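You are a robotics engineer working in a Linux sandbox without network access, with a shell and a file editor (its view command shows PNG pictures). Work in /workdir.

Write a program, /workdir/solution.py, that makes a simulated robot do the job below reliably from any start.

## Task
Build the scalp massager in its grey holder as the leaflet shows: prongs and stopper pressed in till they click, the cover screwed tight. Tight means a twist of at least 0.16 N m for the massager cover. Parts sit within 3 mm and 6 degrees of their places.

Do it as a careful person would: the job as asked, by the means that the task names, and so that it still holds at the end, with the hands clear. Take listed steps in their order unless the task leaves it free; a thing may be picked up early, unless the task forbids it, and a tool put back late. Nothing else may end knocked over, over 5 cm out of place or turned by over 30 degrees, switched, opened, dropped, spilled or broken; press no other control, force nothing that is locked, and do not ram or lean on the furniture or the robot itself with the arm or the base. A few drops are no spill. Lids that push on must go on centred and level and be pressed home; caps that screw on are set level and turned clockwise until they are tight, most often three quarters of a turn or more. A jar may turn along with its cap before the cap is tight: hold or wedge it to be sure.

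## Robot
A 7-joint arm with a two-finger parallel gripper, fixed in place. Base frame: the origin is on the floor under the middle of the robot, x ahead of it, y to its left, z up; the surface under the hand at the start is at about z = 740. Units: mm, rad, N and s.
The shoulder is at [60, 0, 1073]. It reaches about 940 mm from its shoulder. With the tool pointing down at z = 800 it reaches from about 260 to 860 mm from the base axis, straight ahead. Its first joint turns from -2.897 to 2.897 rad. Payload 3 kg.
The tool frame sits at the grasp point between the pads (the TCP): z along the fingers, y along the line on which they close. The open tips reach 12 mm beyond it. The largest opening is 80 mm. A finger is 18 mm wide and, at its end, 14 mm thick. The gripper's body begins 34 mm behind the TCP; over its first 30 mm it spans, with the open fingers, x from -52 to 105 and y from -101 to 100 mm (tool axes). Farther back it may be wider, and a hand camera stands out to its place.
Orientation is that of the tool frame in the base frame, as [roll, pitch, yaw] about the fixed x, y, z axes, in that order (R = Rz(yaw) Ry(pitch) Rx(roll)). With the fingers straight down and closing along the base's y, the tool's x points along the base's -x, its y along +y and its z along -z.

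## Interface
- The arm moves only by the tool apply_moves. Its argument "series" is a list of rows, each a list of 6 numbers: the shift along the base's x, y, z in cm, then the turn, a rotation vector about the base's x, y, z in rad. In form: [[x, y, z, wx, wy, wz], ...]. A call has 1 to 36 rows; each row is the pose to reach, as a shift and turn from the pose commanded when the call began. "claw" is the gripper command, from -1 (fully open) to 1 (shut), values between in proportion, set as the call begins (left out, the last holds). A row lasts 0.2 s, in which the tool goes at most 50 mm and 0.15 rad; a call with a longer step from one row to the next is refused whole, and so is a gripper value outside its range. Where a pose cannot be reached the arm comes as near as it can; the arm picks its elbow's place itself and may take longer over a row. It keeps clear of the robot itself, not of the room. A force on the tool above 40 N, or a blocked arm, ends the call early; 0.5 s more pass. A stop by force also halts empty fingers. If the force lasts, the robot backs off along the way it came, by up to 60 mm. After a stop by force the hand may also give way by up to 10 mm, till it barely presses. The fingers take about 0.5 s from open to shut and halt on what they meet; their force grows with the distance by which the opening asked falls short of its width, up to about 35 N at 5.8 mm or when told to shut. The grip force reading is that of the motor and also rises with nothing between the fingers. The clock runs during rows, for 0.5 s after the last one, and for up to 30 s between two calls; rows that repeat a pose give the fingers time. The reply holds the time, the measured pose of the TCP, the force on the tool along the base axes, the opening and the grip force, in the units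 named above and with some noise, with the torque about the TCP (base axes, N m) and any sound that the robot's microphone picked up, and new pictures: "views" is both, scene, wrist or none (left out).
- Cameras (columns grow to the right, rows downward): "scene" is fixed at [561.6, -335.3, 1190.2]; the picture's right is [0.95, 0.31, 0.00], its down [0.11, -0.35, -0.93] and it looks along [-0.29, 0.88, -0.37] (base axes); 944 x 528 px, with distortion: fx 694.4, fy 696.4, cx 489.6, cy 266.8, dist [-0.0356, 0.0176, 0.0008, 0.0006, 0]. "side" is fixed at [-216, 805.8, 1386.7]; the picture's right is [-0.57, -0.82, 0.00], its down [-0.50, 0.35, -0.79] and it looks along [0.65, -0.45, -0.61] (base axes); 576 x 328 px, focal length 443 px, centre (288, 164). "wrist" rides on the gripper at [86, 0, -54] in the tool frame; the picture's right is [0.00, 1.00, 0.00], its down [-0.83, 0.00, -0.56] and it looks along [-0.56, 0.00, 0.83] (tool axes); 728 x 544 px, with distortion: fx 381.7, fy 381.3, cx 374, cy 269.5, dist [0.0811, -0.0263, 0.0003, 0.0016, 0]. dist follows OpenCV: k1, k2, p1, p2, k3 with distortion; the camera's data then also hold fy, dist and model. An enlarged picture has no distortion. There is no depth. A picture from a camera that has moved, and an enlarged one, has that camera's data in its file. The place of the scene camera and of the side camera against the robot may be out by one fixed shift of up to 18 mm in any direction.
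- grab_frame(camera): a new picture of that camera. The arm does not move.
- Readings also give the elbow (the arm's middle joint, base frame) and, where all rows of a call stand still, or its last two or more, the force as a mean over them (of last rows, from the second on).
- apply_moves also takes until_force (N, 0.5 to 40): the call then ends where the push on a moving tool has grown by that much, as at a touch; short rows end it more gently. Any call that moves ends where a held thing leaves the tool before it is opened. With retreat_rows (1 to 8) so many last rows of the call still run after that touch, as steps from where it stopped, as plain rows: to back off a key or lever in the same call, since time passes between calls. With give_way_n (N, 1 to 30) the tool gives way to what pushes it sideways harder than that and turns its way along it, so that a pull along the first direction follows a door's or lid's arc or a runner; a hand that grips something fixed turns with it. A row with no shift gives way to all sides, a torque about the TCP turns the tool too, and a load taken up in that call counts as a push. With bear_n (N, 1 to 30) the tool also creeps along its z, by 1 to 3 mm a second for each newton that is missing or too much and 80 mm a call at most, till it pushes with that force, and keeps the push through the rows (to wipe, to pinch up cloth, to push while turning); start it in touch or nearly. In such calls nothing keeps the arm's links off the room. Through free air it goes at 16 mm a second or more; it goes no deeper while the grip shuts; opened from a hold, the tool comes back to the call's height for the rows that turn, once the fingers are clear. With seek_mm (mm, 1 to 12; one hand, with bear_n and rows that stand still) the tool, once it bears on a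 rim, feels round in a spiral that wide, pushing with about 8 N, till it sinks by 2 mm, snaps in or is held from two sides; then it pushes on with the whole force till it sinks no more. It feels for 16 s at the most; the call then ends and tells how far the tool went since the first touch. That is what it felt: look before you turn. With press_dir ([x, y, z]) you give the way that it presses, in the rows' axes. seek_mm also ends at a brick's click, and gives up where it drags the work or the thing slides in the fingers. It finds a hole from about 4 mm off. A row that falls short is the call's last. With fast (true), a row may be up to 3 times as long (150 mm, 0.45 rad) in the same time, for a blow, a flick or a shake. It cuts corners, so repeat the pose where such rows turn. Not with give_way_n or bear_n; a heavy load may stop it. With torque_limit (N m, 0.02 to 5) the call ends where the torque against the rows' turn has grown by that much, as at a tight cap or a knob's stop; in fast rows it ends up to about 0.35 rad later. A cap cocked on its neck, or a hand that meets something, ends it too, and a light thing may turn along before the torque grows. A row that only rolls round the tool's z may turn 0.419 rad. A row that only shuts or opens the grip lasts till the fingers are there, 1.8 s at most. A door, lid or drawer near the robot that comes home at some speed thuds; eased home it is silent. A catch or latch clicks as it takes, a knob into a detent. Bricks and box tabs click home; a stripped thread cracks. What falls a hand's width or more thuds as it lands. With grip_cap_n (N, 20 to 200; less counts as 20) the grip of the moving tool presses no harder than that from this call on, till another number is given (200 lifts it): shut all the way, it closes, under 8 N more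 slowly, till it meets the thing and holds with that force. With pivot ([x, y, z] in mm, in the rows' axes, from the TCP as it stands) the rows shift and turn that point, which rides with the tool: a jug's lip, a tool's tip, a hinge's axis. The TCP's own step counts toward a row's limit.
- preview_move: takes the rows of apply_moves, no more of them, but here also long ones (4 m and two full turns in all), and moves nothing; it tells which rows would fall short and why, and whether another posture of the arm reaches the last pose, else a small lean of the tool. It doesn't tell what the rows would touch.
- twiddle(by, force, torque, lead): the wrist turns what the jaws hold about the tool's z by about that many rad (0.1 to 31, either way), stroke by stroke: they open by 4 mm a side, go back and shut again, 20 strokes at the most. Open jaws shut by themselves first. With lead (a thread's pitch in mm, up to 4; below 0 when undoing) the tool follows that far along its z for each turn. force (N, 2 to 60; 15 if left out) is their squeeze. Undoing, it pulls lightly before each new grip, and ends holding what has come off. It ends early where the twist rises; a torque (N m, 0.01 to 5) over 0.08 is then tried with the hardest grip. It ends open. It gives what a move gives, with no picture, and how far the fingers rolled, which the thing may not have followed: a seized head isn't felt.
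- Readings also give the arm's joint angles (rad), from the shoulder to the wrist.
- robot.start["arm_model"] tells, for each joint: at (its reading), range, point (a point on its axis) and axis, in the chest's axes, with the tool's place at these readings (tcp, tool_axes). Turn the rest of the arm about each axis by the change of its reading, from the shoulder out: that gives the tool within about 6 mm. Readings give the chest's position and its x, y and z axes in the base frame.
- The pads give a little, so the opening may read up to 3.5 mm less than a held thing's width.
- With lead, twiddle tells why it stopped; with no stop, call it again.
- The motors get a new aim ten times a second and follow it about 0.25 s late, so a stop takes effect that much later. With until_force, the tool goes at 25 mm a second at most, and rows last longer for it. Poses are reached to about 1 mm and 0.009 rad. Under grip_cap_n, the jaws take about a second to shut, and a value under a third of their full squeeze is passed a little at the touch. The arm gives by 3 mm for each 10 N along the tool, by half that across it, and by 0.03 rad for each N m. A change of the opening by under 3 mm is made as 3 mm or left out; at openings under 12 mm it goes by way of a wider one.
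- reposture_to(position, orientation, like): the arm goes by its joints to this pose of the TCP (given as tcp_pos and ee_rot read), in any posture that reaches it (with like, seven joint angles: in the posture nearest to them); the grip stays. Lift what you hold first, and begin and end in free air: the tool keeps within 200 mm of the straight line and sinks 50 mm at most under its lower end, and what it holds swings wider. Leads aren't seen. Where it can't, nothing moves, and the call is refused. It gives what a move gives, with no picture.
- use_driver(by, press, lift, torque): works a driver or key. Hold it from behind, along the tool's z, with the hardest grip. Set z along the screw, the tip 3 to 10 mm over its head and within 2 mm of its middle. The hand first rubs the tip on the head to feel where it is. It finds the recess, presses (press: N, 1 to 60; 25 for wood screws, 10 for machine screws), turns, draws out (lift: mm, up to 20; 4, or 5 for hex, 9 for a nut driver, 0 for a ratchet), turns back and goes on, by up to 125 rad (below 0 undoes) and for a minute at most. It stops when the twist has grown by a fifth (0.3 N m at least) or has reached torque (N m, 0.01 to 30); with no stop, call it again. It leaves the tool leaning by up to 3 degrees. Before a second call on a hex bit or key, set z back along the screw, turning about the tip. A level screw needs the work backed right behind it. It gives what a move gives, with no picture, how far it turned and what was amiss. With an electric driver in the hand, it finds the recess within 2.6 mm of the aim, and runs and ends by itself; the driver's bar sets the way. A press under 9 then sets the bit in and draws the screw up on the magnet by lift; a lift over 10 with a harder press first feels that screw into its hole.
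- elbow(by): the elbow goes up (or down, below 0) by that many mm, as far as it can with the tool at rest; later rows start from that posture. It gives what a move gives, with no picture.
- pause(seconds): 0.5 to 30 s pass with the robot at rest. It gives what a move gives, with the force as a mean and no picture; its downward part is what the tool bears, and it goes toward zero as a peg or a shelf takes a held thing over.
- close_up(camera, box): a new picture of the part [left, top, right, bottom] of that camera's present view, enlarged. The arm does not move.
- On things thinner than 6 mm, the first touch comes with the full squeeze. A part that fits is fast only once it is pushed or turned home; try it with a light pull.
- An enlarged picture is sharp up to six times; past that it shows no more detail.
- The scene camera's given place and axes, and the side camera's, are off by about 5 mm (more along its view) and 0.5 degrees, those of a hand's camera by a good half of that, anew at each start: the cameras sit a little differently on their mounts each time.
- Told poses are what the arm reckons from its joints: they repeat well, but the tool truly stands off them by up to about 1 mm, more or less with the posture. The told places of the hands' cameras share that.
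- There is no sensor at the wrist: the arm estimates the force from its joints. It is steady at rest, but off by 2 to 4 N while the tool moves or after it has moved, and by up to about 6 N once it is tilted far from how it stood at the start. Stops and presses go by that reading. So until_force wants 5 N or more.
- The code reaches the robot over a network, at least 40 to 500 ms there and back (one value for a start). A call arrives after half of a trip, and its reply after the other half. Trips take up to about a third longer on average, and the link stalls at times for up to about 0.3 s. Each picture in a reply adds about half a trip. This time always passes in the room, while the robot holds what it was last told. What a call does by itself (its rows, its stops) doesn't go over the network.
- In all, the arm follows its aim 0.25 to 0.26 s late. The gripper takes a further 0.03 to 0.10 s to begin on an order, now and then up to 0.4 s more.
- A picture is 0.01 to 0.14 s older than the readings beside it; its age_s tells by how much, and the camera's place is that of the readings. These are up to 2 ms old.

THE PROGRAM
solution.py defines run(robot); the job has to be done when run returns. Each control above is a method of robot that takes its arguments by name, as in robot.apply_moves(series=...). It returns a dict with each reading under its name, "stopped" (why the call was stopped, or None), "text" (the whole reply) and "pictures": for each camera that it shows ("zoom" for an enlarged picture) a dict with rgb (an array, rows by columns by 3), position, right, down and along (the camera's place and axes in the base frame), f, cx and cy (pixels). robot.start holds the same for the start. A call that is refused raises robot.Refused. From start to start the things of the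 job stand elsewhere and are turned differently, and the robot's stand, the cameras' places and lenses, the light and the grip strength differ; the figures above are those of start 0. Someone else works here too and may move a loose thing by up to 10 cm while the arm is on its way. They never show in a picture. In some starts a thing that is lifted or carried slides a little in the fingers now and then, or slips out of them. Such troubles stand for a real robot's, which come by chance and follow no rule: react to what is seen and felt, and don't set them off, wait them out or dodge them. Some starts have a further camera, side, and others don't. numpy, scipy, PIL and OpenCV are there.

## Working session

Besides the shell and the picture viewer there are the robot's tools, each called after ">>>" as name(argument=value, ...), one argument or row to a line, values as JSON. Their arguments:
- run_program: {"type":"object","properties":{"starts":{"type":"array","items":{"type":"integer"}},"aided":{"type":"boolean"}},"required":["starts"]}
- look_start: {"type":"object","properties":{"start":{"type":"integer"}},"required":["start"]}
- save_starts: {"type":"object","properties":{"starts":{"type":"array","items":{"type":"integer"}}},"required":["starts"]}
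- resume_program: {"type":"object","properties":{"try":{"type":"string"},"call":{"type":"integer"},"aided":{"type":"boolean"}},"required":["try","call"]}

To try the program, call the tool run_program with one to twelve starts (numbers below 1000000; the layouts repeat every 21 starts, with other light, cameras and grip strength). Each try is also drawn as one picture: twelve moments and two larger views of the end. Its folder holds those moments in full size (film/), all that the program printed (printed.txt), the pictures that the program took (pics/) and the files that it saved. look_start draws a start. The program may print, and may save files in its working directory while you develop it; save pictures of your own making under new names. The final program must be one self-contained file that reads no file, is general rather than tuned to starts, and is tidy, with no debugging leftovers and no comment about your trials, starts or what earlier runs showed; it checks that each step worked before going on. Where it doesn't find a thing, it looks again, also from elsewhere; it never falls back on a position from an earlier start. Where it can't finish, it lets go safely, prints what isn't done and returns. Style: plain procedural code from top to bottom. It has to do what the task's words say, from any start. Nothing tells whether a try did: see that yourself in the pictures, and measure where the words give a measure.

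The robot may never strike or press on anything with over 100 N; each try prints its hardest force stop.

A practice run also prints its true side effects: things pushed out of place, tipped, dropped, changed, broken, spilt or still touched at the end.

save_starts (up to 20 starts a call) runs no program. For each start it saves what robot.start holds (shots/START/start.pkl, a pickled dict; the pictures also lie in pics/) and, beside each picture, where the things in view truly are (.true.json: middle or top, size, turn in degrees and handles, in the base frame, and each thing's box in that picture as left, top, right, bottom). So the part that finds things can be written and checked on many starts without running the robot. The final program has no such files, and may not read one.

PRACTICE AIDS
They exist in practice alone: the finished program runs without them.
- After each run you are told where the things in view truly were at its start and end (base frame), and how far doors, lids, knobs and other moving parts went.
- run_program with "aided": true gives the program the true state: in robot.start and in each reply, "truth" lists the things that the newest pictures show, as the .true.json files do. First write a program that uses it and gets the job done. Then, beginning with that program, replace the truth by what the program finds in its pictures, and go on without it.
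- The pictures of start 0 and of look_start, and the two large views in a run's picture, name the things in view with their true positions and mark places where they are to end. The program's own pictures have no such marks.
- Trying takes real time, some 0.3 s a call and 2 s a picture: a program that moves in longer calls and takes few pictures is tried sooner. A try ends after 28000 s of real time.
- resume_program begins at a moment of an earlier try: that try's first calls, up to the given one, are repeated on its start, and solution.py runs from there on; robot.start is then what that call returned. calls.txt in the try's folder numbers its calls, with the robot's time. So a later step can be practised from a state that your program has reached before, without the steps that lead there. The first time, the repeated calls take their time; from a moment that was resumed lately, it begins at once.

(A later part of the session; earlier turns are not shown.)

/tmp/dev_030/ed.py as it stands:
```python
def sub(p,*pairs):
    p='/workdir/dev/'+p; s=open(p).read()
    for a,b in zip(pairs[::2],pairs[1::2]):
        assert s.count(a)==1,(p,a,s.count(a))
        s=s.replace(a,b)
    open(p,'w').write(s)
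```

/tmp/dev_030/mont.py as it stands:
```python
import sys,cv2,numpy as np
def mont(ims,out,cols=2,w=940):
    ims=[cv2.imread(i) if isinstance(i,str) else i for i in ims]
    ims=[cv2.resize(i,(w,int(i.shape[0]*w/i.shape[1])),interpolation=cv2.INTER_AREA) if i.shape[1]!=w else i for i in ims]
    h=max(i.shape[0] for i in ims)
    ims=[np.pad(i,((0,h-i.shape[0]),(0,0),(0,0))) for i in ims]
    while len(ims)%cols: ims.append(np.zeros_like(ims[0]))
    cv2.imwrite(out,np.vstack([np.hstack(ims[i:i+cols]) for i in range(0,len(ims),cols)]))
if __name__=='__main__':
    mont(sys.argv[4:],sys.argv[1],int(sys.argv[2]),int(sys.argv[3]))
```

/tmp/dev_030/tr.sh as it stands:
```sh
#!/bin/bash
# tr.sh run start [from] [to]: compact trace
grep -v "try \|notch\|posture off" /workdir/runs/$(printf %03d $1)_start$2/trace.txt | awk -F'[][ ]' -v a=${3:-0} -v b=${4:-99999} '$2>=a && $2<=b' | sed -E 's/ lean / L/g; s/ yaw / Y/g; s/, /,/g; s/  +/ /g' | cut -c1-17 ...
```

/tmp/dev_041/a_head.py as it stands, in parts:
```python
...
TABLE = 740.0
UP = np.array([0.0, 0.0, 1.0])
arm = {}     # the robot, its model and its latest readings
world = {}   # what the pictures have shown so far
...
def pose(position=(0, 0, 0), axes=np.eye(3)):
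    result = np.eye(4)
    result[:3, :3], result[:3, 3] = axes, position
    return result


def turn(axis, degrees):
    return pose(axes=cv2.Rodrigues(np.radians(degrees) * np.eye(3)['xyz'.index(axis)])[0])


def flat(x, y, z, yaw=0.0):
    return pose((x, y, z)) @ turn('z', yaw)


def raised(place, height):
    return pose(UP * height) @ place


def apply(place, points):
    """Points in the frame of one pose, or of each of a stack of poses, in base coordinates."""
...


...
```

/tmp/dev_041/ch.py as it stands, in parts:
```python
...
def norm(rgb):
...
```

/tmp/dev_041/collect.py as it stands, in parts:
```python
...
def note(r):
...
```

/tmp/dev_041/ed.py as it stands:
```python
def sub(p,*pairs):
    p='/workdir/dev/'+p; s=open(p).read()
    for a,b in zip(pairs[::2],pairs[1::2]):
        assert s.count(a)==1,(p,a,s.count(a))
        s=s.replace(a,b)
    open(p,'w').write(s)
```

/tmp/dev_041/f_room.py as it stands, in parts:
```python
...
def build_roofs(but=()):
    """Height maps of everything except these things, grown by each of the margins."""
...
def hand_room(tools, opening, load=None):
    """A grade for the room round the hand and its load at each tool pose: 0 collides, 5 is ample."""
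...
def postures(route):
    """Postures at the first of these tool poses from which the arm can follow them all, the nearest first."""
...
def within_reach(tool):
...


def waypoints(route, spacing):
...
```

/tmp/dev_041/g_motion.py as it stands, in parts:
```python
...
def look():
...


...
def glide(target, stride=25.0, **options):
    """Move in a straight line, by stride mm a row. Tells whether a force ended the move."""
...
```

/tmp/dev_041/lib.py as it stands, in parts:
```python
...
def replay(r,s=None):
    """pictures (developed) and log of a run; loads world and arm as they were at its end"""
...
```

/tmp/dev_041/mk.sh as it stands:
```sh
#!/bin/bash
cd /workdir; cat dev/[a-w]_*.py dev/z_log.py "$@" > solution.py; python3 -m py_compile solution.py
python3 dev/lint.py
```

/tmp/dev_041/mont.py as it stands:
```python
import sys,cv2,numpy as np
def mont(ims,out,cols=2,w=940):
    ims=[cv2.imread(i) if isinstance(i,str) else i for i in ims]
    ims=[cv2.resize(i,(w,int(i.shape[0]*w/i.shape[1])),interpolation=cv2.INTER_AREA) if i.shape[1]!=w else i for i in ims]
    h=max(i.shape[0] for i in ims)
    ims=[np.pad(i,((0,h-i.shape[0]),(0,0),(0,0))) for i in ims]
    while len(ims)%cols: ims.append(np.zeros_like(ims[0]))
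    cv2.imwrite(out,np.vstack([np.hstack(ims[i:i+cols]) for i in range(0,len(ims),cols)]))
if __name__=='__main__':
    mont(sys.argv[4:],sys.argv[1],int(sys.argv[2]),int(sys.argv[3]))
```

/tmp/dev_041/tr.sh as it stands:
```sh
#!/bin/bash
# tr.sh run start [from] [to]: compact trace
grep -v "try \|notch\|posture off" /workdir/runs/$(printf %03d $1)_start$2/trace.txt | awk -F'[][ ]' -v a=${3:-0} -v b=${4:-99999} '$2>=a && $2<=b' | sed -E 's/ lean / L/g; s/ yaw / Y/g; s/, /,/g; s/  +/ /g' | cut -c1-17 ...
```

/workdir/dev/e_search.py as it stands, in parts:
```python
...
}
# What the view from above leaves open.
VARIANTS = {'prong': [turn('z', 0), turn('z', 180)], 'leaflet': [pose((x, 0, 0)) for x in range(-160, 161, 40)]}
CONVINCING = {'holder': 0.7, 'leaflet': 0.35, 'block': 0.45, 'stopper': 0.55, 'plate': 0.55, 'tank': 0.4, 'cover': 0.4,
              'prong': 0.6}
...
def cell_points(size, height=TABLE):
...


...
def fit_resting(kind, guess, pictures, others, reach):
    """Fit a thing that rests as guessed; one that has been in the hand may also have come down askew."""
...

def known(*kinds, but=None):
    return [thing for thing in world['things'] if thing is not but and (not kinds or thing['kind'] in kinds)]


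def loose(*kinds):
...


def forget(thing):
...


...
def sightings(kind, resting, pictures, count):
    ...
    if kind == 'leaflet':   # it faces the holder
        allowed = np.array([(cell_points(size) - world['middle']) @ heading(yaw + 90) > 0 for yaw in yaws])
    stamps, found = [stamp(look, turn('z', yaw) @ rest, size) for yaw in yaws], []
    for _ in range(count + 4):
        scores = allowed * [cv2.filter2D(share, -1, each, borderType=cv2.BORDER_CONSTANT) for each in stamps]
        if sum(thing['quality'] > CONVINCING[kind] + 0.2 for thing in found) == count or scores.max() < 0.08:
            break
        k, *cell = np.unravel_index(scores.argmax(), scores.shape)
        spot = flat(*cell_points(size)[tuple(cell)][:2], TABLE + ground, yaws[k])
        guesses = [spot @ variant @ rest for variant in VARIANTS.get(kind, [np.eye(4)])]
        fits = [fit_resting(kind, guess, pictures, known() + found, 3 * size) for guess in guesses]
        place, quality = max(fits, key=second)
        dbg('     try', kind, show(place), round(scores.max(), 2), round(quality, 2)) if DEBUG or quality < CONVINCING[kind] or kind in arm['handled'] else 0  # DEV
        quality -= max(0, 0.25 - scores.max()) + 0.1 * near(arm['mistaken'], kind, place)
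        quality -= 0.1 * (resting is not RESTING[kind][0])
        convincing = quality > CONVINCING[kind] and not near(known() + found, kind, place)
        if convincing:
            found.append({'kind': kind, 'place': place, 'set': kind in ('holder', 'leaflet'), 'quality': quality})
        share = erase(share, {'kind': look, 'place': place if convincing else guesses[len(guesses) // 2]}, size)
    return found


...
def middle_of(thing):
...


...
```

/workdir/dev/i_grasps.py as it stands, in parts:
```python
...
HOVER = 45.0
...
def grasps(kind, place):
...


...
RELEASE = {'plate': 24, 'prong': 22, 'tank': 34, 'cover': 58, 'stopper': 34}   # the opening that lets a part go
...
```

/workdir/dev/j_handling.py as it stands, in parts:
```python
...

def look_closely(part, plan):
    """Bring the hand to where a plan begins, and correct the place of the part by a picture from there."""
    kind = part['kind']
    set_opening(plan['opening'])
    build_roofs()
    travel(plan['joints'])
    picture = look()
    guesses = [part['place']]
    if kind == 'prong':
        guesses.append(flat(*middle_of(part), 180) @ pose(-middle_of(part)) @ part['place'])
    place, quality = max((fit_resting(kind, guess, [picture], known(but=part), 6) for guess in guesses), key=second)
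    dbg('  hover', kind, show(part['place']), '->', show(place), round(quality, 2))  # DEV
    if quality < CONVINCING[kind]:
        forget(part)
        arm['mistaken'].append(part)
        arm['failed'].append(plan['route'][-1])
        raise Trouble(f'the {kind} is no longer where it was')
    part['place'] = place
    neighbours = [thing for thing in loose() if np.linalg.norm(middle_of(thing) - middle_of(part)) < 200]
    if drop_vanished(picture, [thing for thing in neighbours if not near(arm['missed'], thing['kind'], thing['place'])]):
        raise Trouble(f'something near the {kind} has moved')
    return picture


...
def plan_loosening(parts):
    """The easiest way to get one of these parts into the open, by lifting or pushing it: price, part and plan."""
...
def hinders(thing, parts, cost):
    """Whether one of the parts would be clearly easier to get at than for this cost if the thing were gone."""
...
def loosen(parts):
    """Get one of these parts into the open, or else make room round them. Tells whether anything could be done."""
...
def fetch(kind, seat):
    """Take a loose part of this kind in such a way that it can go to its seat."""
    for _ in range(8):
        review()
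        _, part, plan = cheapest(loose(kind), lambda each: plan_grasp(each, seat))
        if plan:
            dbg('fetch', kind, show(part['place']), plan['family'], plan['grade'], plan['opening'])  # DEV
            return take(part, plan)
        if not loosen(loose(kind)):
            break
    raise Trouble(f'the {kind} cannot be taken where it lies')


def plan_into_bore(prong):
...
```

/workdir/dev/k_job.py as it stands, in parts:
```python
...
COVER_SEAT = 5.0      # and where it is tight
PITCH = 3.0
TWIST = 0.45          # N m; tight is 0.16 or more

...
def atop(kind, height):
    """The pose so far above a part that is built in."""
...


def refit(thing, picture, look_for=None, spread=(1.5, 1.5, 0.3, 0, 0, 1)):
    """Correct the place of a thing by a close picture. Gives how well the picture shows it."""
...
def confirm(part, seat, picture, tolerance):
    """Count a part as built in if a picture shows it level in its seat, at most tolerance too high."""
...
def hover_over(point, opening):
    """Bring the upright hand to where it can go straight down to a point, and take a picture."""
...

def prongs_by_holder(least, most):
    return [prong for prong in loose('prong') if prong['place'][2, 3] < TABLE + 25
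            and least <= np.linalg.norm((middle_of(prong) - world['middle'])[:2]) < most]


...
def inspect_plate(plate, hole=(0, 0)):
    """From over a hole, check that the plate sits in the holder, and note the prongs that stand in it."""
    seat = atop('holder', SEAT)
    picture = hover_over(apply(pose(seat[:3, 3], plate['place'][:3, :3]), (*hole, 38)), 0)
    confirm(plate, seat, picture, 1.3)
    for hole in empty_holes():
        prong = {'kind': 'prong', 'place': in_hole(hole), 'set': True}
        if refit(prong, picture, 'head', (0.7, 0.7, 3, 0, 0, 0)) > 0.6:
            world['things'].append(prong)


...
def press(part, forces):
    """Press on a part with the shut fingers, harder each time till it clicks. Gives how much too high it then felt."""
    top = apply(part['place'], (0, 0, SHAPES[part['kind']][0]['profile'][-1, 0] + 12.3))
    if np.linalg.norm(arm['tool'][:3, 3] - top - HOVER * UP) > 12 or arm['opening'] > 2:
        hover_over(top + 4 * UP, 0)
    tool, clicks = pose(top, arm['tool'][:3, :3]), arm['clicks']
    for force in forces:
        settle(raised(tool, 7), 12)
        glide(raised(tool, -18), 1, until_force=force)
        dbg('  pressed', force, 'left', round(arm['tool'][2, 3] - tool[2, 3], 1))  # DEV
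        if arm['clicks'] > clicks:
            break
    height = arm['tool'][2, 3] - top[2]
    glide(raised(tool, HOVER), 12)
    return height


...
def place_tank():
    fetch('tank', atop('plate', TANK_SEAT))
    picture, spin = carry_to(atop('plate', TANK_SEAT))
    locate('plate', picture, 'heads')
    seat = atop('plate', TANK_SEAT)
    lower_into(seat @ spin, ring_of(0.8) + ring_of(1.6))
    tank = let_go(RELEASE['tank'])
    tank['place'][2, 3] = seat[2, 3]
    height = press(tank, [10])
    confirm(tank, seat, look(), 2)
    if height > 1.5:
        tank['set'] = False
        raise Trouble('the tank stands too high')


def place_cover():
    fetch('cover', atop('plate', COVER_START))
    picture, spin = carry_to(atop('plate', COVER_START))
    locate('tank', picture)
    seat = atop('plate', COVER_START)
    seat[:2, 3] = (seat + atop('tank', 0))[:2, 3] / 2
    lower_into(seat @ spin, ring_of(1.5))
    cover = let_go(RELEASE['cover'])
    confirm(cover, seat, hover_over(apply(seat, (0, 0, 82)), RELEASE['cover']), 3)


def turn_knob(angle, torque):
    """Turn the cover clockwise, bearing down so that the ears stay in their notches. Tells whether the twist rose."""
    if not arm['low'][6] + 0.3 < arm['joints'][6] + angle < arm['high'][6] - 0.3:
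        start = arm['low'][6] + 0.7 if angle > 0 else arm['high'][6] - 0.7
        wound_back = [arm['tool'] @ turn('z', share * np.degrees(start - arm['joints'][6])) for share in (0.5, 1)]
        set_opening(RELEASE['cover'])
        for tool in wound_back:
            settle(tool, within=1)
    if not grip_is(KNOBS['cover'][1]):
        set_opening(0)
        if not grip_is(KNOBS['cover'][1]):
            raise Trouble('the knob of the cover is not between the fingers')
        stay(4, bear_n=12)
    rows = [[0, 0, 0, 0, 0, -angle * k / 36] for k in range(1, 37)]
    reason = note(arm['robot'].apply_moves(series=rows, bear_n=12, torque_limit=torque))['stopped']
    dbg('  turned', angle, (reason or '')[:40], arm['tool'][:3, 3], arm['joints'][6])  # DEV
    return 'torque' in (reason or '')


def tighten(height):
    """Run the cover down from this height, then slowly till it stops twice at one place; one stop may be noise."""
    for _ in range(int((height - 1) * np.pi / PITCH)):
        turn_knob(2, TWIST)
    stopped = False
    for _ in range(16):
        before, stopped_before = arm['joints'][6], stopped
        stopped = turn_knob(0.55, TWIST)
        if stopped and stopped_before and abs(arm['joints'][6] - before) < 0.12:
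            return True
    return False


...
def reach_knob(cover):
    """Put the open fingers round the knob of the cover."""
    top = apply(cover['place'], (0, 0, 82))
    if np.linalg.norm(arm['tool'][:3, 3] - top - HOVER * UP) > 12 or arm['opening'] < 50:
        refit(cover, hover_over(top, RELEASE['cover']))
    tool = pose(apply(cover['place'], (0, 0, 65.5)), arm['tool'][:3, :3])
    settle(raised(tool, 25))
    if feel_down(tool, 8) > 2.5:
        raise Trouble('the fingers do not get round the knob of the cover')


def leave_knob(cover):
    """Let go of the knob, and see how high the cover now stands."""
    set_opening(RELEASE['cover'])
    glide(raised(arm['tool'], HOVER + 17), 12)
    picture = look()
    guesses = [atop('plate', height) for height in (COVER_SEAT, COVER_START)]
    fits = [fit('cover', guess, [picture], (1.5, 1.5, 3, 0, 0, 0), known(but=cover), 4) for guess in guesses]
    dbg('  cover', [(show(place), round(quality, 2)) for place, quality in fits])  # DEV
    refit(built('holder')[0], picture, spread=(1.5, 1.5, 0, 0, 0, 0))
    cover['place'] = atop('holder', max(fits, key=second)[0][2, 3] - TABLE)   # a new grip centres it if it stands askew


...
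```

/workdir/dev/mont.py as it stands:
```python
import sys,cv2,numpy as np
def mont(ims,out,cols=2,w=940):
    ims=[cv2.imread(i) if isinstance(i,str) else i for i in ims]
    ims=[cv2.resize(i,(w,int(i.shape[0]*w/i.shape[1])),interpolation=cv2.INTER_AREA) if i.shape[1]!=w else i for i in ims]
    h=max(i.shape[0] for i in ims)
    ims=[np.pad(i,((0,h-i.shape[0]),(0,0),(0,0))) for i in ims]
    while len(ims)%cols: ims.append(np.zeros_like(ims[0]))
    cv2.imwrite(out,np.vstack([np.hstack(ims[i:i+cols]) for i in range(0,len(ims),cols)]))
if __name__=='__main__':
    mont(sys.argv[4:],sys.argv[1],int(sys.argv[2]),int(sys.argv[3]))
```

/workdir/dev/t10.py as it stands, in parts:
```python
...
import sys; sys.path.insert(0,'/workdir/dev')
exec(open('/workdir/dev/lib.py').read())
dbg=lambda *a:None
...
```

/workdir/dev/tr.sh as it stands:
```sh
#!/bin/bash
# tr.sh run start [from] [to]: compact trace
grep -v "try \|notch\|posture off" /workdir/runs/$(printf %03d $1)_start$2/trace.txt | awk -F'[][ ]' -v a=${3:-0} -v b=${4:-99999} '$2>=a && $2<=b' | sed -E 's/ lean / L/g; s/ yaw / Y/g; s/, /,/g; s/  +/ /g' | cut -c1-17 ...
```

View /tmp/o.png

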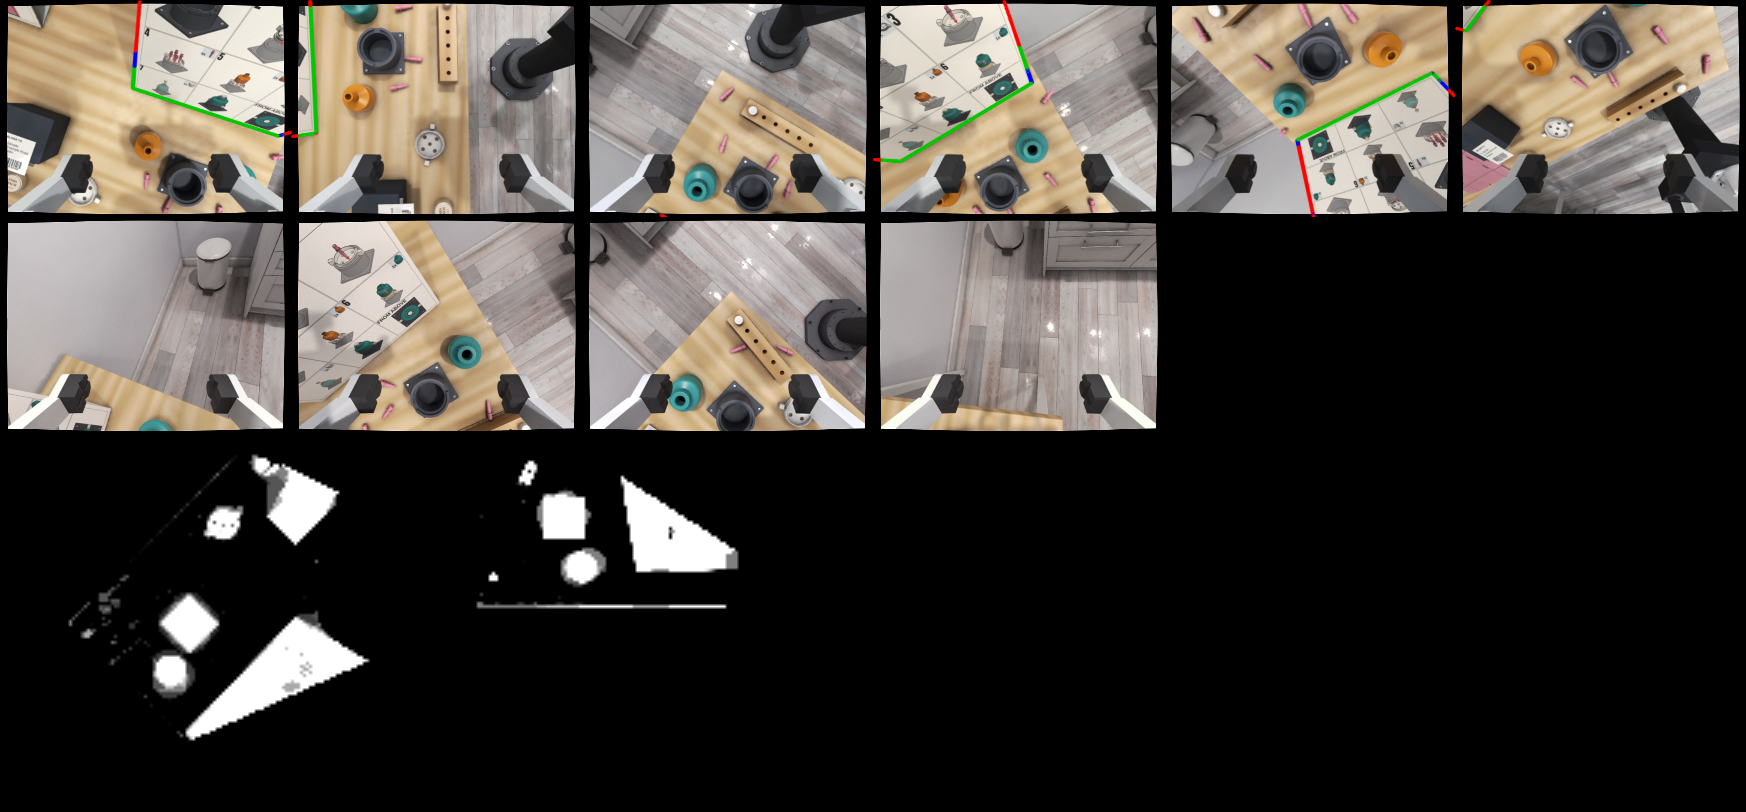

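```bash
cd /workdir; python3 - <<'E'
exec(open('/workdir/dev/ed.py').read())
sub('e_search.py', """# What the view from above leaves open.
VARIANTS = {'prong': [turn('z', 0), turn('z', 180)], 'leaflet': [pose((x, 0, 0)) for x in range(-160, 161, 40)]}
""", "",
"""        spot = flat(*cell_points(size)[tuple(cell)][:2], TABLE + ground, yaws[k])
        guesses = [spot @ variant @ rest for variant in VARIANTS.get(kind, [np.eye(4)])]
        fits = [fit_resting(kind, guess, pictures, known() + found, 3 * size) for guess in guesses]
        place, quality = max(fits, key=second)
""", """        guess = flat(*cell_points(size)[tuple(cell)][:2], TABLE + ground, yaws[k]) @ rest
        place, quality = fit_variants(kind, guess, pictures, known() + found, 3 * size)
""",
"place if convincing else guesses[len(guesses) // 2]}", "place if convincing else guess}",
"""def known(*kinds""", """def fit_variants(kind, guess, pictures, others, reach):
    \"\"\"The best fit, given that a rough look leaves open which way a prong points and where the leaflet ends.\"\"\"
    guesses = [guess]
    if kind == 'prong':
        middle = apply(guess, (0, 0, -8))
        guesses.append(flat(*middle, 180) @ pose(-middle) @ guess)
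    if kind == 'leaflet':
        in_line, _ = fit_resting(kind, guess, pictures, others, reach)
        guesses = [in_line @ pose((x, 0, 0)) for x in range(-160, 161, 40)]
    return max((fit_resting(kind, each, pictures, others, reach) for each in guesses), key=second)


def known(*kinds""")
sub('j_handling.py', """    guesses = [part['place']]
    if kind == 'prong':
        guesses.append(flat(*middle_of(part), 180) @ pose(-middle_of(part)) @ part['place'])
    place, quality = max((fit_resting(kind, guess, [picture], known(but=part), 6) for guess in guesses), key=second)
""", """    place, quality = fit_variants(kind, part['place'], [picture], known(but=part), 6)
""",
"""        if not loosen(loose(kind)):
            break
    raise""", """        if not loosen(loose(kind)):
            break
    for part in loose(kind):   # it may have been seen wrongly
        distrust(part)
    raise""",
"""        forget(part)
        arm['mistaken'].append(part)
        arm['failed']""", """        distrust(part)
        arm['failed']""",
"""def look_closely(""", """def distrust(part):
    \"\"\"Have a part searched for anew, and be slower to believe in it at this place.\"\"\"
    forget(part)
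    arm['mistaken'].append(part)


def look_closely(""")
E
L=$(cd runs; ls -d 030_* 037_* 041_* 042_* 044_*); A=$(echo $L | tr ' ' '\n' | awk 'NR%2==0'); B=$(echo $L | tr ' ' '\n' | awk 'NR%2==1'); export OMP_NUM_THREADS=1; (timeout 560 python3 dev/t10.py $A > /tmp/a.txt 2>&1 &  timeout 560 python3 dev/t10.py $B > /tmp/b.txt 2>&1; wait); cat /tmp/a.txt /tmp/b.txt | sort -k2 -n
```

```text
030_start0 0 True 5 [ 118. -172.] q0.76 [] 19
042_start21 0 True 5 [ 119. -173.] q0.74 [] 18
030_start1 1 True 5 [ 100. -181.] q0.79 ['prong [801. -20.] q0.92 off 82'] 18
044_start22 1 True 5 [ 101. -181.] q0.78 ['prong [800. -18.] q0.95 off 80', 'prong [ 886. -122.] q0.65 off 6'] 19
044_start23 2 True 5 [  49. -179.] q0.80 [] 19
042_start4 4 True 5 [  36. -168.] q0.71 [] 21
037_start5 5 True 5 [  71. -172.] q0.69 [] 19
041_start5 5 False 5 [  70. -172.] q0.69 [] 18
044_start26 5 True 5 [  72. -173.] q0.72 [] 19
030_start6 6 False 5 [ -10. -193.] q0.85 [] 17
030_start8 8 True 5 [ -15. -182.] q0.78 [] 18
037_start8 8 True 5 [ -16. -182.] q0.76 [] 18
041_start8 8 True 5 [ -15. -182.] q0.79 [] 18
037_start9 9 True 5 [  90. -161.] q0.68 [] 19
041_start9 9 True 5 [  91. -160.] q0.69 [] 19
030_start12 12 True 5 [ 121. -171.] q0.84 [] 18
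037_start12 12 True 5 [ 121. -171.] q0.84 [] 18
041_start12 12 True 5 [ 121. -171.] q0.84 [] 18
041_start13 13 True 5 [  83. -176.] q0.82 [] 19
041_start14 14 True 5 [  45. -179.] q0.80 [] 18
042_start15 15 True 5 [  16. -180.] q0.81 [] 18
044_start36 15 True 5 [  16. -181.] q0.81 [] 18
042_start16 16 True 5 [  -8. -196.] q0.84 [] 17
044_start37 16 True 5 [  -9. -196.] q0.86 [] 17
030_start17 17 True 5 [ -22. -187.] q0.83 [] 18
042_start18 18 True 5 [  65. -192.] q0.83 [] 18
042_start19 19 True 5 [  -3. -193.] q0.85 [] 18
044_start40 19 True 5 [  -2. -193.] q0.84 [] 18
```

```bash
cd /workdir; cat > /tmp/u6.py <<'E'
import sys; sys.path.insert(0,'/workdir/dev')
exec(open('/workdir/dev/lib.py').read())
P=replay(42,19); arm['opening']=0; arm['failed']=[]
k=[i for i,p in enumerate(P) if any(t['kind']=='prong' and t['place'][0,3]>690 for t in p['log']['things'])][-2]
world['things']=P[k]['log']['things']; arm['joints']=P[k]['log']['joints']
p=[t for t in loose('prong') if t['place'][0,3]>690][0]; base=p['place']
rng=np.random.default_rng(1)
for i in range(10):
    d=rng.normal(0,2.5,2); y=rng.normal(0,3)
    p['place']=pose(base[:3,3]+[*d,0])@turn('z',y)@pose(axes=base[:3,:3])
    t=time.time(); c,_,pl=plan_loosening([p])
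    h=[x['kind'] for x in loose('tank','cover') if hinders(x,[p],c)] if c>16 else None
    print(d.round(1),round(y,1),round(c,1),pl and pl.get('family'),pl and pl['grade'],h,round(time.time()-t))
p['place']=base
build_roofs(but=[p]+known('cover'))
G=[g for g in grasps('prong',p['place']) if within_reach(g['route'][-1])]
gr=np.array([hand_room(g['route'][-1][None],g['opening'])[0] for g in G]); print(np.bincount(gr))
print([(g['family'],q,len(postures(waypoints(g['route'],45)))) for g,q in zip(G,gr)])
E
python3 /tmp/u6.py
```

```text
[0.9 2.1] 1.0 10.5 (1, 32) 3 None 3
[-3.3  2.3] 1.3 12.0 (1, 32) 2 None 2
[-1.3  1.5] 1.1 10.5 (1, 32) 3 None 2
[0.7 0.1] 1.6 10.5 (1, 32) 3 None 2
[-1.8 -0.4] -1.4 10.5 (1, 32) 3 None 2
[1.5 0.1] -0.9 10.5 (1, 32) 3 None 2
[-2.  -0.6] 0.0 10.5 (1, 32) 3 None 2
[-0.7  3.2] 3.0 10.5 (1, 32) 3 None 2
[-6.8 -4.7] -0.5 9.8 (1, 24) 3 None 3
[-1.1  0.5] 0.7 10.5 (1, 32) 3 None 3
[30  1  4  3  8]
[((1, 32), np.int64(4), 12), ((1, 32), np.int64(4), 12), ((1, 38), np.int64(4), 12), ((1, 38), np.int64(4), 12), ((1, 44), np.int64(3), 12), ((1, 44), np.int64(4), 12), ((1, 44), np.int64(4), 12), ((1, 54), np.int64(0), 12), ((1, 54), np.int64(0), 12), ((1, 54), np.int64(0), 12), ((-1, 32), np.int64(2), 12), ((-1, 32), np.int64(3), 12), ((-1, 38), np.int64(0), 11), ((-1, 38), np.int64(0), 11), ((-1, 44), np.int64(0), 11), ((-1, 44), np.int64(0), 11), ((-1, 44), np.int64(0), 11), ((-1, 54), np.int64(0), 10), ((-1, 54), np.int64(0), 10), ((-1, 54), np.int64(0), 10), ((1, 32), np.int64(3), 12), ((1, 38), np.int64(4), 12), ((1, 44), np.int64(2), 12), ((1, 44), np.int64(2), 12), ((1, 44), np.int64(4), 12), ((1, 54), np.int64(0), 12), ((1, 54), np.int64(0), 12), ((1, 54), np.int64(0), 12), ((1, 54), np.int64(0), 0), ((-1, 32), np.int64(2), 12), ((-1, 38), np.int64(0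), 11), ((-1, 44), np.int64(0), 11), ((-1, 44), np.int64(0), 11), ((-1, 44), np.int64(0), 11), ((-1, 54), np.int64(0), 10), ((-1, 54), np.int64(0), 10), ((-1, 54), np.int64(0), 0), ((-1, 54), np.int64(0), 10), ((1, 44), np.int64(0), 0), ((1, 44), np.int64(1), 0), ((1, 54), np.int64(0), 0), ((1, 54), np.int64(0), 0), ((-1, 44), np.int64(0), 0), ((-1, 44), np.int64(0), 0), ((-1, 54), np.int64(0), 0), ((-1, 54), np.int64(0), 0)]
```

```bash
cd /workdir; for s in 23 36 37; do echo == $s; dev/tr.sh 44 $s | awk '/fetch tank/{f=1} f' | cut -c1-150 | grep -v "hover\|held\|grip\|reached"| head -48; done; echo == 22;  dev/tr.sh 44 22 | awk '/fetch tank/{f=1} f' | cut -c1-150 | head -40
```

```text
== 23
[369 p65] fetch tank [323.5,762.4,740.0] L0.0 Y-0.1 15 5 43
[382 p67] in hand [186.0,705.7,830.5] L0.1 Y-45.4 -> [185.9,705.8,830.2] L0.4 Y-45.4 0.8
[382 p67] refit heads [231.2,659.9,783.7] L0.0 Y-0.5 -> [232.5,660.3,783.6] L0.0 Y-0.4 0.99
[387 p67] lowered tank [0. 0. 0.] left 7.9
[393 p67] lowered tank [0.8 0. 0. ] left 7.8
[399 p67] lowered tank [0.4 0.7 0. ] left 8.1
[404 p67] lowered tank [-0.4 0.7 0. ] left 8.2
[410 p67] lowered tank [-0.8 0. 0. ] left 8.0
[416 p67] lowered tank [-0.4 -0.7 0. ] left 0.1
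[425 p68] pressed 10 left -0.6
[427 p69] refit tank [232.0,659.7,788.6] L0.0 Y-45.2 -> [232.6,661.0,789.0] L0.0 Y-45.2 0.83
[429 p70] fetch cover [401.2,616.1,740.1] L0.0 Y-0.5 0 5 65
[444 p72] in hand [184.6,688.3,866.9] L0.2 Y-30.6 -> [184.7,688.5,866.7] L0.7 Y-30.6 0.81
[444 p72] refit tank [232.6,661.0,789.0] L0.0 Y-45.2 -> [232.9,661.0,789.0] L0.0 Y-45.2 0.98
[450 p72] lowered cover [0. 0. 0.] left 0.9
[455 p73] refit cover [232.5,661.2,796.1] L0.0 Y-30.2 -> [232.1,660.0,794.7] L0.0 Y-30.0 0.99
[463 p73] turned 2 [231.6 660.3 858.2] 0.518
[471 p73] turned 2 [231.5 660.2 857.3] -0.777
[472 p73] turned 2 [230.9 660.1 856.4] 1.054
[480 p73] turned 2 [230.7 660.1 855.8] -0.726
[481 p73] turned 2 [230.3 660.4 854.6] 1.103
[482 p73] turned 0.55 [230.5 660.6 854.3] 1.607
[490 p73] turned 0.55 [231.2 660.4 854.3] -2.014
[491 p73] turned 0.55 [231. 660.5 853.8] -1.51
[492 p73] turned 0.55 [231. 660.5 853.5] -1.012
[493 p73] turned 0.55 [231.3 660.6 853.3] -0.51
[494 p73] turned 0.55 [231.3 660.6 853. ] -0.01
[495 p73] turned 0.55 [231.2 660.6 852.7] 0.494
[496 p73] turned 0.55 [231.2 660.5 852.3] 0.99
[497 p73] turned 0.55 [231.2 660.4 852.1] 1.492
[505 p73] turned 0.55 [230.5 660.3 852.5] -2.023
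[506 p73] turned 0.55 [230.7 660.6 852.1] -1.52
[507 p73] turned 0.55 [230.8 660.8 851.8] -1.018
[508 p73] turned 0.55 [231.1 660.9 851.4] -0.513
[509 p73] turned 0.55 [231.4 660.9 851.1] -0.014
[510 p73] turned 0.55 [231.5 660.9 850.7] 0.487
[511 p73] turned 0.55 [231.7 660.6 850.4] 0.986
[514 p74] cover [('[232.2,659.8,789.1] L0.0 Y-0.4',np.float64(0.83)),('[232.1,659.7,789.1] L0.0 Y-0.4',np.float64(0.83))]
[514 p74] refit holder [231.8,659.1,740.0] L0.0 Y0.3 -> [232.0,658.9,740.0] L0.0 Y0.3 1.0
[514 p74] TROUBLE screw_cover the cover is not screwed home
[516 p74] TROUBLE screw_cover the hand cannot get over the holder
[517 p74] TROUBLE screw_cover the hand cannot get over the holder
[518 p74] TROUBLE screw_cover the hand cannot get over the holder
[519 p74] TROUBLE screw_cover the hand cannot get over the holder
[520 p74] TROUBLE screw_cover the hand cannot get over the holder
[521 p74] TROUBLE screw_cover the hand cannot get over the holder
== 36
[331 p57] fetch tank [866.3,397.2,739.5] L0.0 Y0.0 -42 5 43
[349 p59] in hand [671.5,267.5,830.3] L0.1 Y-60.1 -> [670.9,267.7,830.2] L0.7 Y-60.1 0.66
[349 p59] refit heads [659.0,289.8,783.1] L0.0 Y44.8 -> [657.5,291.0,783.5] L0.0 Y44.6 0.43
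[355 p59] lowered tank [0. 0. 0.] left 7.8
[360 p59] lowered tank [0.8 0. 0. ] left 16.7
[366 p59] lowered tank [0.4 0.7 0. ] left 8.2
[372 p59] lowered tank [-0.4 0.7 0. ] left 8.2
[378 p59] lowered tank [-0.8 0. 0. ] left 4.0
[382 p59] lowered tank [-0.4 -0.7 0. ] left 3.7
[391 p60] pressed 10 left 1.0
[393 p61] refit tank [658.7,289.2,788.1] L0.0 Y-60.6 -> [658.1,290.1,788.5] L0.0 Y-60.5 0.67
[395 p62] fetch cover [545.7,220.5,739.4] L0.0 Y1.6 0 5 65
[410 p64] in hand [605.4,304.7,867.0] L0.1 Y-15.2 -> [605.2,303.8,866.7] L0.6 Y-15.2 0.53
[410 p64] refit tank [658.1,290.1,788.5] L0.0 Y-60.5 -> [658.5,289.8,788.4] L0.0 Y-60.5 0.94
[414 p64] lowered cover [0. 0. 0.] left 0.1
[419 p65] refit cover [658.9,289.3,794.7] L0.0 Y-15.6 -> [658.1,289.7,794.7] L0.0 Y-15.6 0.87
[426 p65] turned 2 [659.1 290.3 859.1] -0.532
[427 p65] turned 2 [658.9 289.8 858.1] 1.302
[434 p65] turned 2 [658.5 289.1 858.2] -0.723
[435 p65] turned 2 [657.7 291.8 856.6] 1.115
[442 p65] turned 2 [658.7 291.1 855.6] -0.74
[443 p65] turned 0.55 [659. 290.9 855.3] -0.241
[444 p65] turned 0.55 [658.8 290.8 855.2] 0.26
[445 p65] turned 0.55 [658.7 290.7 854.9] 0.754
[446 p65] turned 0.55 [658.7 290.4 854.7] 1.253
[453 p65] turned 0.55 [658.5 290.6 854.8] -2.044
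[454 p65] turned 0.55 stopped in row 25: the torque grew by th [658.3 290.4 854.6] -1.719
[455 p65] turned 0.55 stopped in row 3: the torque grew by the [658.4 290.2 854.6] -1.714
[458 p66] cover [('[657.5,290.6,788.7] L0.0 Y44.8',np.float64(0.81)),('[657.6,290.6,788.7] L0.0 Y44.8',np.float64(0.8))]
[458 p66] refit holder [657.4,289.6,740.0] L0.0 Y44.9 -> [657.1,289.8,740.0] L0.0 Y44.9 0.98
[460 p67] fetch stopper [454.6,312.7,778.9] L0.0 Y0.3 0 2 43
[474 p69] refit tank mouth [658.5,289.8,788.4] L0.0 Y-60.5 -> [657.6,290.2,787.9] L0.0 Y-60.5 1.0
[478 p69] lowered stopper [0. 0. 0.] left 0.3
[483 p70] refit stopper [657.8,290.7,861.2] L0.0 Y-30.5 -> [657.6,289.9,861.3] L0.0 Y-30.4 0.98
[487 p70] SOUND ['heard: snap']
[487 p70] pressed 22 left -0.2
== 37
[413 p72] fetch tank [193.6,616.8,739.9] L0.0 Y1.3 0 5 43
[427 p74] in hand [277.3,573.9,830.6] L0.2 Y-14.5 -> [277.3,573.8,830.7] L0.7 Y-14.5 0.77
[427 p74] refit heads [330.2,560.5,783.4] L0.0 Y-179.6 -> [330.5,560.7,783.4] L0.0 Y-179.5 1.0
[431 p74] lowered tank [0. 0. 0.] left 0.5
[440 p75] pressed 10 left 0.7
[442 p76] refit tank [330.6,560.5,788.4] L0.0 Y-14.5 -> [330.7,561.2,788.8] L0.0 Y-14.4 0.81
[444 p77] fetch cover [535.2,593.8,739.6] L0.0 Y-0.1 0 5 65
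[460 p79] in hand [277.2,574.5,866.9] L0.3 Y-14.5 -> [277.1,574.0,867.2] L0.3 Y-14.5 0.79
[460 p79] refit tank [330.7,561.2,788.8] L0.0 Y-14.4 -> [330.8,561.1,788.7] L0.0 Y-14.4 0.97
[466 p79] lowered cover [0. 0. 0.] left 0.4
[471 p80] refit cover [330.6,560.5,795.3] L0.0 Y-14.5 -> [330.0,560.7,794.8] L0.0 Y-14.5 0.98
[478 p80] turned 2 [330. 560.8 858.9] 0.117
[485 p80] turned 2 [330.6 561. 858.4] -0.82
[486 p80] turned 2 [330.5 561.1 857.5] 1.019
[493 p80] turned 2 [330.5 560.7 855.9] -0.744
[494 p80] turned 2 [330.3 560.9 854.9] 1.084
[495 p80] turned 0.55 [330.4 561.1 854.6] 1.587
[504 p80] turned 0.55 [330.6 561.1 854.6] -1.997
[505 p80] turned 0.55 [330.5 561.1 854.3] -1.491
[506 p80] turned 0.55 [330.4 561.1 854. ] -0.993
[507 p80] turned 0.55 [330.3 561.1 853.7] -0.497
[508 p80] turned 0.55 [330.3 561.1 853.5] 0.003
[509 p80] turned 0.55 stopped in row 36: the torque grew by th [329.9 561. 853.1] 0.48
[510 p80] turned 0.55 stopped in row 3: the torque grew by the [330. 560.6 853.2] 0.489
[513 p81] cover [('[330.3,560.2,788.6] L0.0 Y-179.5',np.float64(0.8)),('[330.2,560.2,788.7] L0.0 Y-179.5',np.float64(0.79))]
[513 p81] refit holder [330.1,559.7,740.0] L0.0 Y0.0 -> [330.1,559.6,740.0] L0.0 Y0.0 1.0
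[515 p82] fetch stopper [475.7,414.0,778.8] L0.0 Y-0.3 0 2 43
[528 p84] refit tank mouth [330.8,561.1,788.7] L0.0 Y-14.4 -> [329.6,560.3,788.1] L0.0 Y-14.4 0.86
[533 p84] lowered stopper [0. 0. 0.] left 0.5
[538 p85] refit stopper [329.7,560.6,861.6] L0.0 Y-179.2 -> [329.7,559.8,862.0] L0.0 Y-179.4 0.98
[542 p85] SOUND ['heard: snap']
[542 p85] pressed 22 left -0.5
== 22
[381 p62] fetch tank [917.3,178.2,739.8] L0.0 Y-0.5 -30 5 43
[384 p63] hover tank [917.3,178.2,739.8] L0.0 Y-0.5 -> [919.7,178.4,740.1] L0.0 Y-0.8 0.87
[390 p63] reached,left -0.4 off [-0. 0.2 0.5]
[391 p63] grip 21.8
[396 p64] in hand [809.3,-28.6,830.6] L0.2 Y-179.2 -> [809.3,-27.5,830.6] L0.3 Y-179.2 0.56
[396 p64] refit heads [811.6,-28.3,783.3] L0.0 Y90.6 -> [813.0,-28.5,783.3] L0.0 Y90.7 0.83
[400 p64] lowered tank [0. 0. 0.] left 3.3
[409 p65] pressed 10 left 1.6
[411 p66] refit tank [813.8,-28.5,788.3] L0.0 Y-179.2 -> [811.7,-29.0,788.2] L0.0 Y-179.1 0.89
[411 p66] TROUBLE place_tank the tank stands too high
[415 p67] fetch tank [811.7,-29.0,788.2] L0.0 Y-179.1 0 5 43
[418 p68] hover tank [811.7,-29.0,788.2] L0.0 Y-179.1 -> [811.4,-28.8,788.8] L0.0 Y179.5 0.96
[424 p68] reached,left 0.7 off [ 0.1 0.2 -0.7]
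[425 p68] grip 21.7
[428 p69] in hand [812.3,26.7,829.8] L0.2 Y-89.6 -> [811.8,26.9,829.4] L0.3 Y-89.6 0.92
[428 p69] refit heads [813.0,-28.5,783.3] L0.0 Y90.7 -> [811.0,-28.3,783.3] L0.0 Y90.5 1.0
[433 p69] lowered tank [0. 0. 0.] left -0.2
[442 p70] pressed 10 left 1.6
[444 p71] refit tank [811.5,-28.6,788.3] L0.0 Y-89.7 -> [811.8,-28.9,788.9] L0.0 Y-89.6 0.88
[444 p71] TROUBLE place_tank the tank stands too high
[448 p72] fetch tank [811.8,-28.9,788.9] L0.0 Y-89.6 0 5 43
[451 p73] hover tank [811.8,-28.9,788.9] L0.0 Y-89.6 -> [811.9,-28.9,788.9] L0.0 Y-89.3 0.96
[457 p73] reached,left -0.3 off [-0.6 -0.2 0.3]
[458 p73] grip 21.7
[461 p74] in hand [810.3,27.4,830.4] L0.0 Y-89.6 -> [810.1,27.7,830.8] L0.5 Y-89.6 0.91
[461 p74] refit heads [811.0,-28.3,783.3] L0.0 Y90.5 -> [811.1,-28.5,783.3] L0.0 Y90.5 1.0
[467 p74] lowered tank [0. 0. 0.] left 1.0
[474 p75] pressed 10 left 1.8
[476 p76] refit tank [811.1,-29.2,788.3] L0.0 Y-89.1 -> [811.9,-28.7,788.7] L0.0 Y-89.1 0.88
[476 p76] TROUBLE place_tank the tank stands too high
[480 p77] fetch tank [811.9,-28.7,788.7] L0.0 Y-89.1 0 5 43
[483 p78] hover tank [811.9,-28.7,788.7] L0.0 Y-89.1 -> [811.9,-28.8,789.0] L0.0 Y-88.7 0.96
[489 p78] reached,left 0.0 off [-0.5 -0. -0. ]
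[490 p78] grip 21.6
[493 p79] in hand [810.6,26.3,830.7] L0.1 Y-89.2 -> [810.4,26.7,830.0] L0.7 Y-89.2 0.89
[493 p79] refit heads [811.1,-28.5,783.3] L0.0 Y90.5 -> [811.1,-28.2,783.3] L0.0 Y90.2 1.0
[499 p79] lowered tank [0. 0. 0.] left 8.0
[505 p79] lowered tank [0.8 0. 0. ] left 7.4
[509 p79] lowered tank [0.4 0.7 0. ] left 8.0
[515 p79] lowered tank [-0.4 0.7 0. ] left 7.5
```

```bash
cd /workdir; python3 - <<'E'
exec(open('/workdir/dev/ed.py').read())
sub('k_job.py', """    confirm(plate, seat, picture, 1.3)
""", """    confirm(plate, seat, picture, 1.3)
    plate['place'][2, 3] = seat[2, 3]
""",
"""    height = press(tank, [10])
    confirm(tank, seat, look(), 2)
    if height > 1.5:
""", """    felt = press(tank, [10])
    confirm(tank, seat, look(), 2)
    if (felt + (tank['place'] - seat)[2, 3]) / 2 > 1.4:
""",
"""hover_over(apply(seat, (0, 0, 82)), RELEASE['cover']), 3)""", """hover_over(over_knob(), RELEASE['cover']), 3)""",
"""def place_cover():""", """def over_knob():
    return atop('tank', 90)[:3, 3]


def place_cover():""",
"""    top = apply(cover['place'], (0, 0, 82))
    if np.linalg.norm(arm['tool'][:3, 3] - top - HOVER * UP) > 12 or arm['opening'] < 50:
        refit(cover, hover_over(top, RELEASE['cover']))
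    tool = pose(apply(cover['place'], (0, 0, 65.5)), arm['tool'][:3, :3])
""", """    if not hovering(over_knob(), RELEASE['cover']):
        refit(cover, hover_over(over_knob(), RELEASE['cover']))
    tool = pose(apply(cover['place'], (0, 0, KNOB_GRIP)), arm['tool'][:3, :3])
""",
"""    if np.linalg.norm(arm['tool'][:3, 3] - top - HOVER * UP) > 12 or arm['opening'] > 2:
""", """    if not hovering(top, 0):
""",
"""def prongs_by_holder(""", """def hovering(point, opening):
    return np.linalg.norm(arm['tool'][:3, 3] - point - HOVER * UP) < 12 and abs(arm['opening'] - opening) < 5


def prongs_by_holder(""",
"""PITCH = 3.0
""", """KNOB_GRIP = 65.5      # the hand's height above the cover's rim as it turns it
PITCH = 3.0
""",
"""        wound_back = [arm['tool'] @ turn('z', share * np.degrees(start - arm['joints'][6])) for share in (0.5, 1)]
""", """        sunk = max(0, (atop('plate', COVER_SEAT + KNOB_GRIP) - arm['tool'])[2, 3])
        wound_back = [raised(arm['tool'], sunk) @ turn('z', share * np.degrees(start - arm['joints'][6]))
                      for share in (0.5, 1)]
""",
"""    reason = note(arm['robot'].apply_moves(series=rows, bear_n=12, torque_limit=torque))['stopped']
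    dbg('  turned', angle, (reason or '')[:40], arm['tool'][:3, 3], arm['joints'][6])  # DEV
    return 'torque' in (reason or '')
""", """    reply = note(arm['robot'].apply_moves(series=rows, bear_n=12, torque_limit=torque))
    dbg('  turned', angle, (reply['stopped'] or '')[:30], arm['tool'][:3, 3], arm['joints'][6], reply['ft_torque'], reply['ft_force'], reply['gripper_force'])  # DEV
    return 'torque' in (reply['stopped'] or '')
""",
"    for _ in range(16):\n", "    for _ in range(32):\n",
"""    glide(raised(arm['tool'], HOVER + 17), 12)
""", """    glide(raised(arm['tool'], over_knob()[2] + HOVER - arm['tool'][2, 3]), 12)
""")
E
dev/mk.sh
```

```text
(no output)
```

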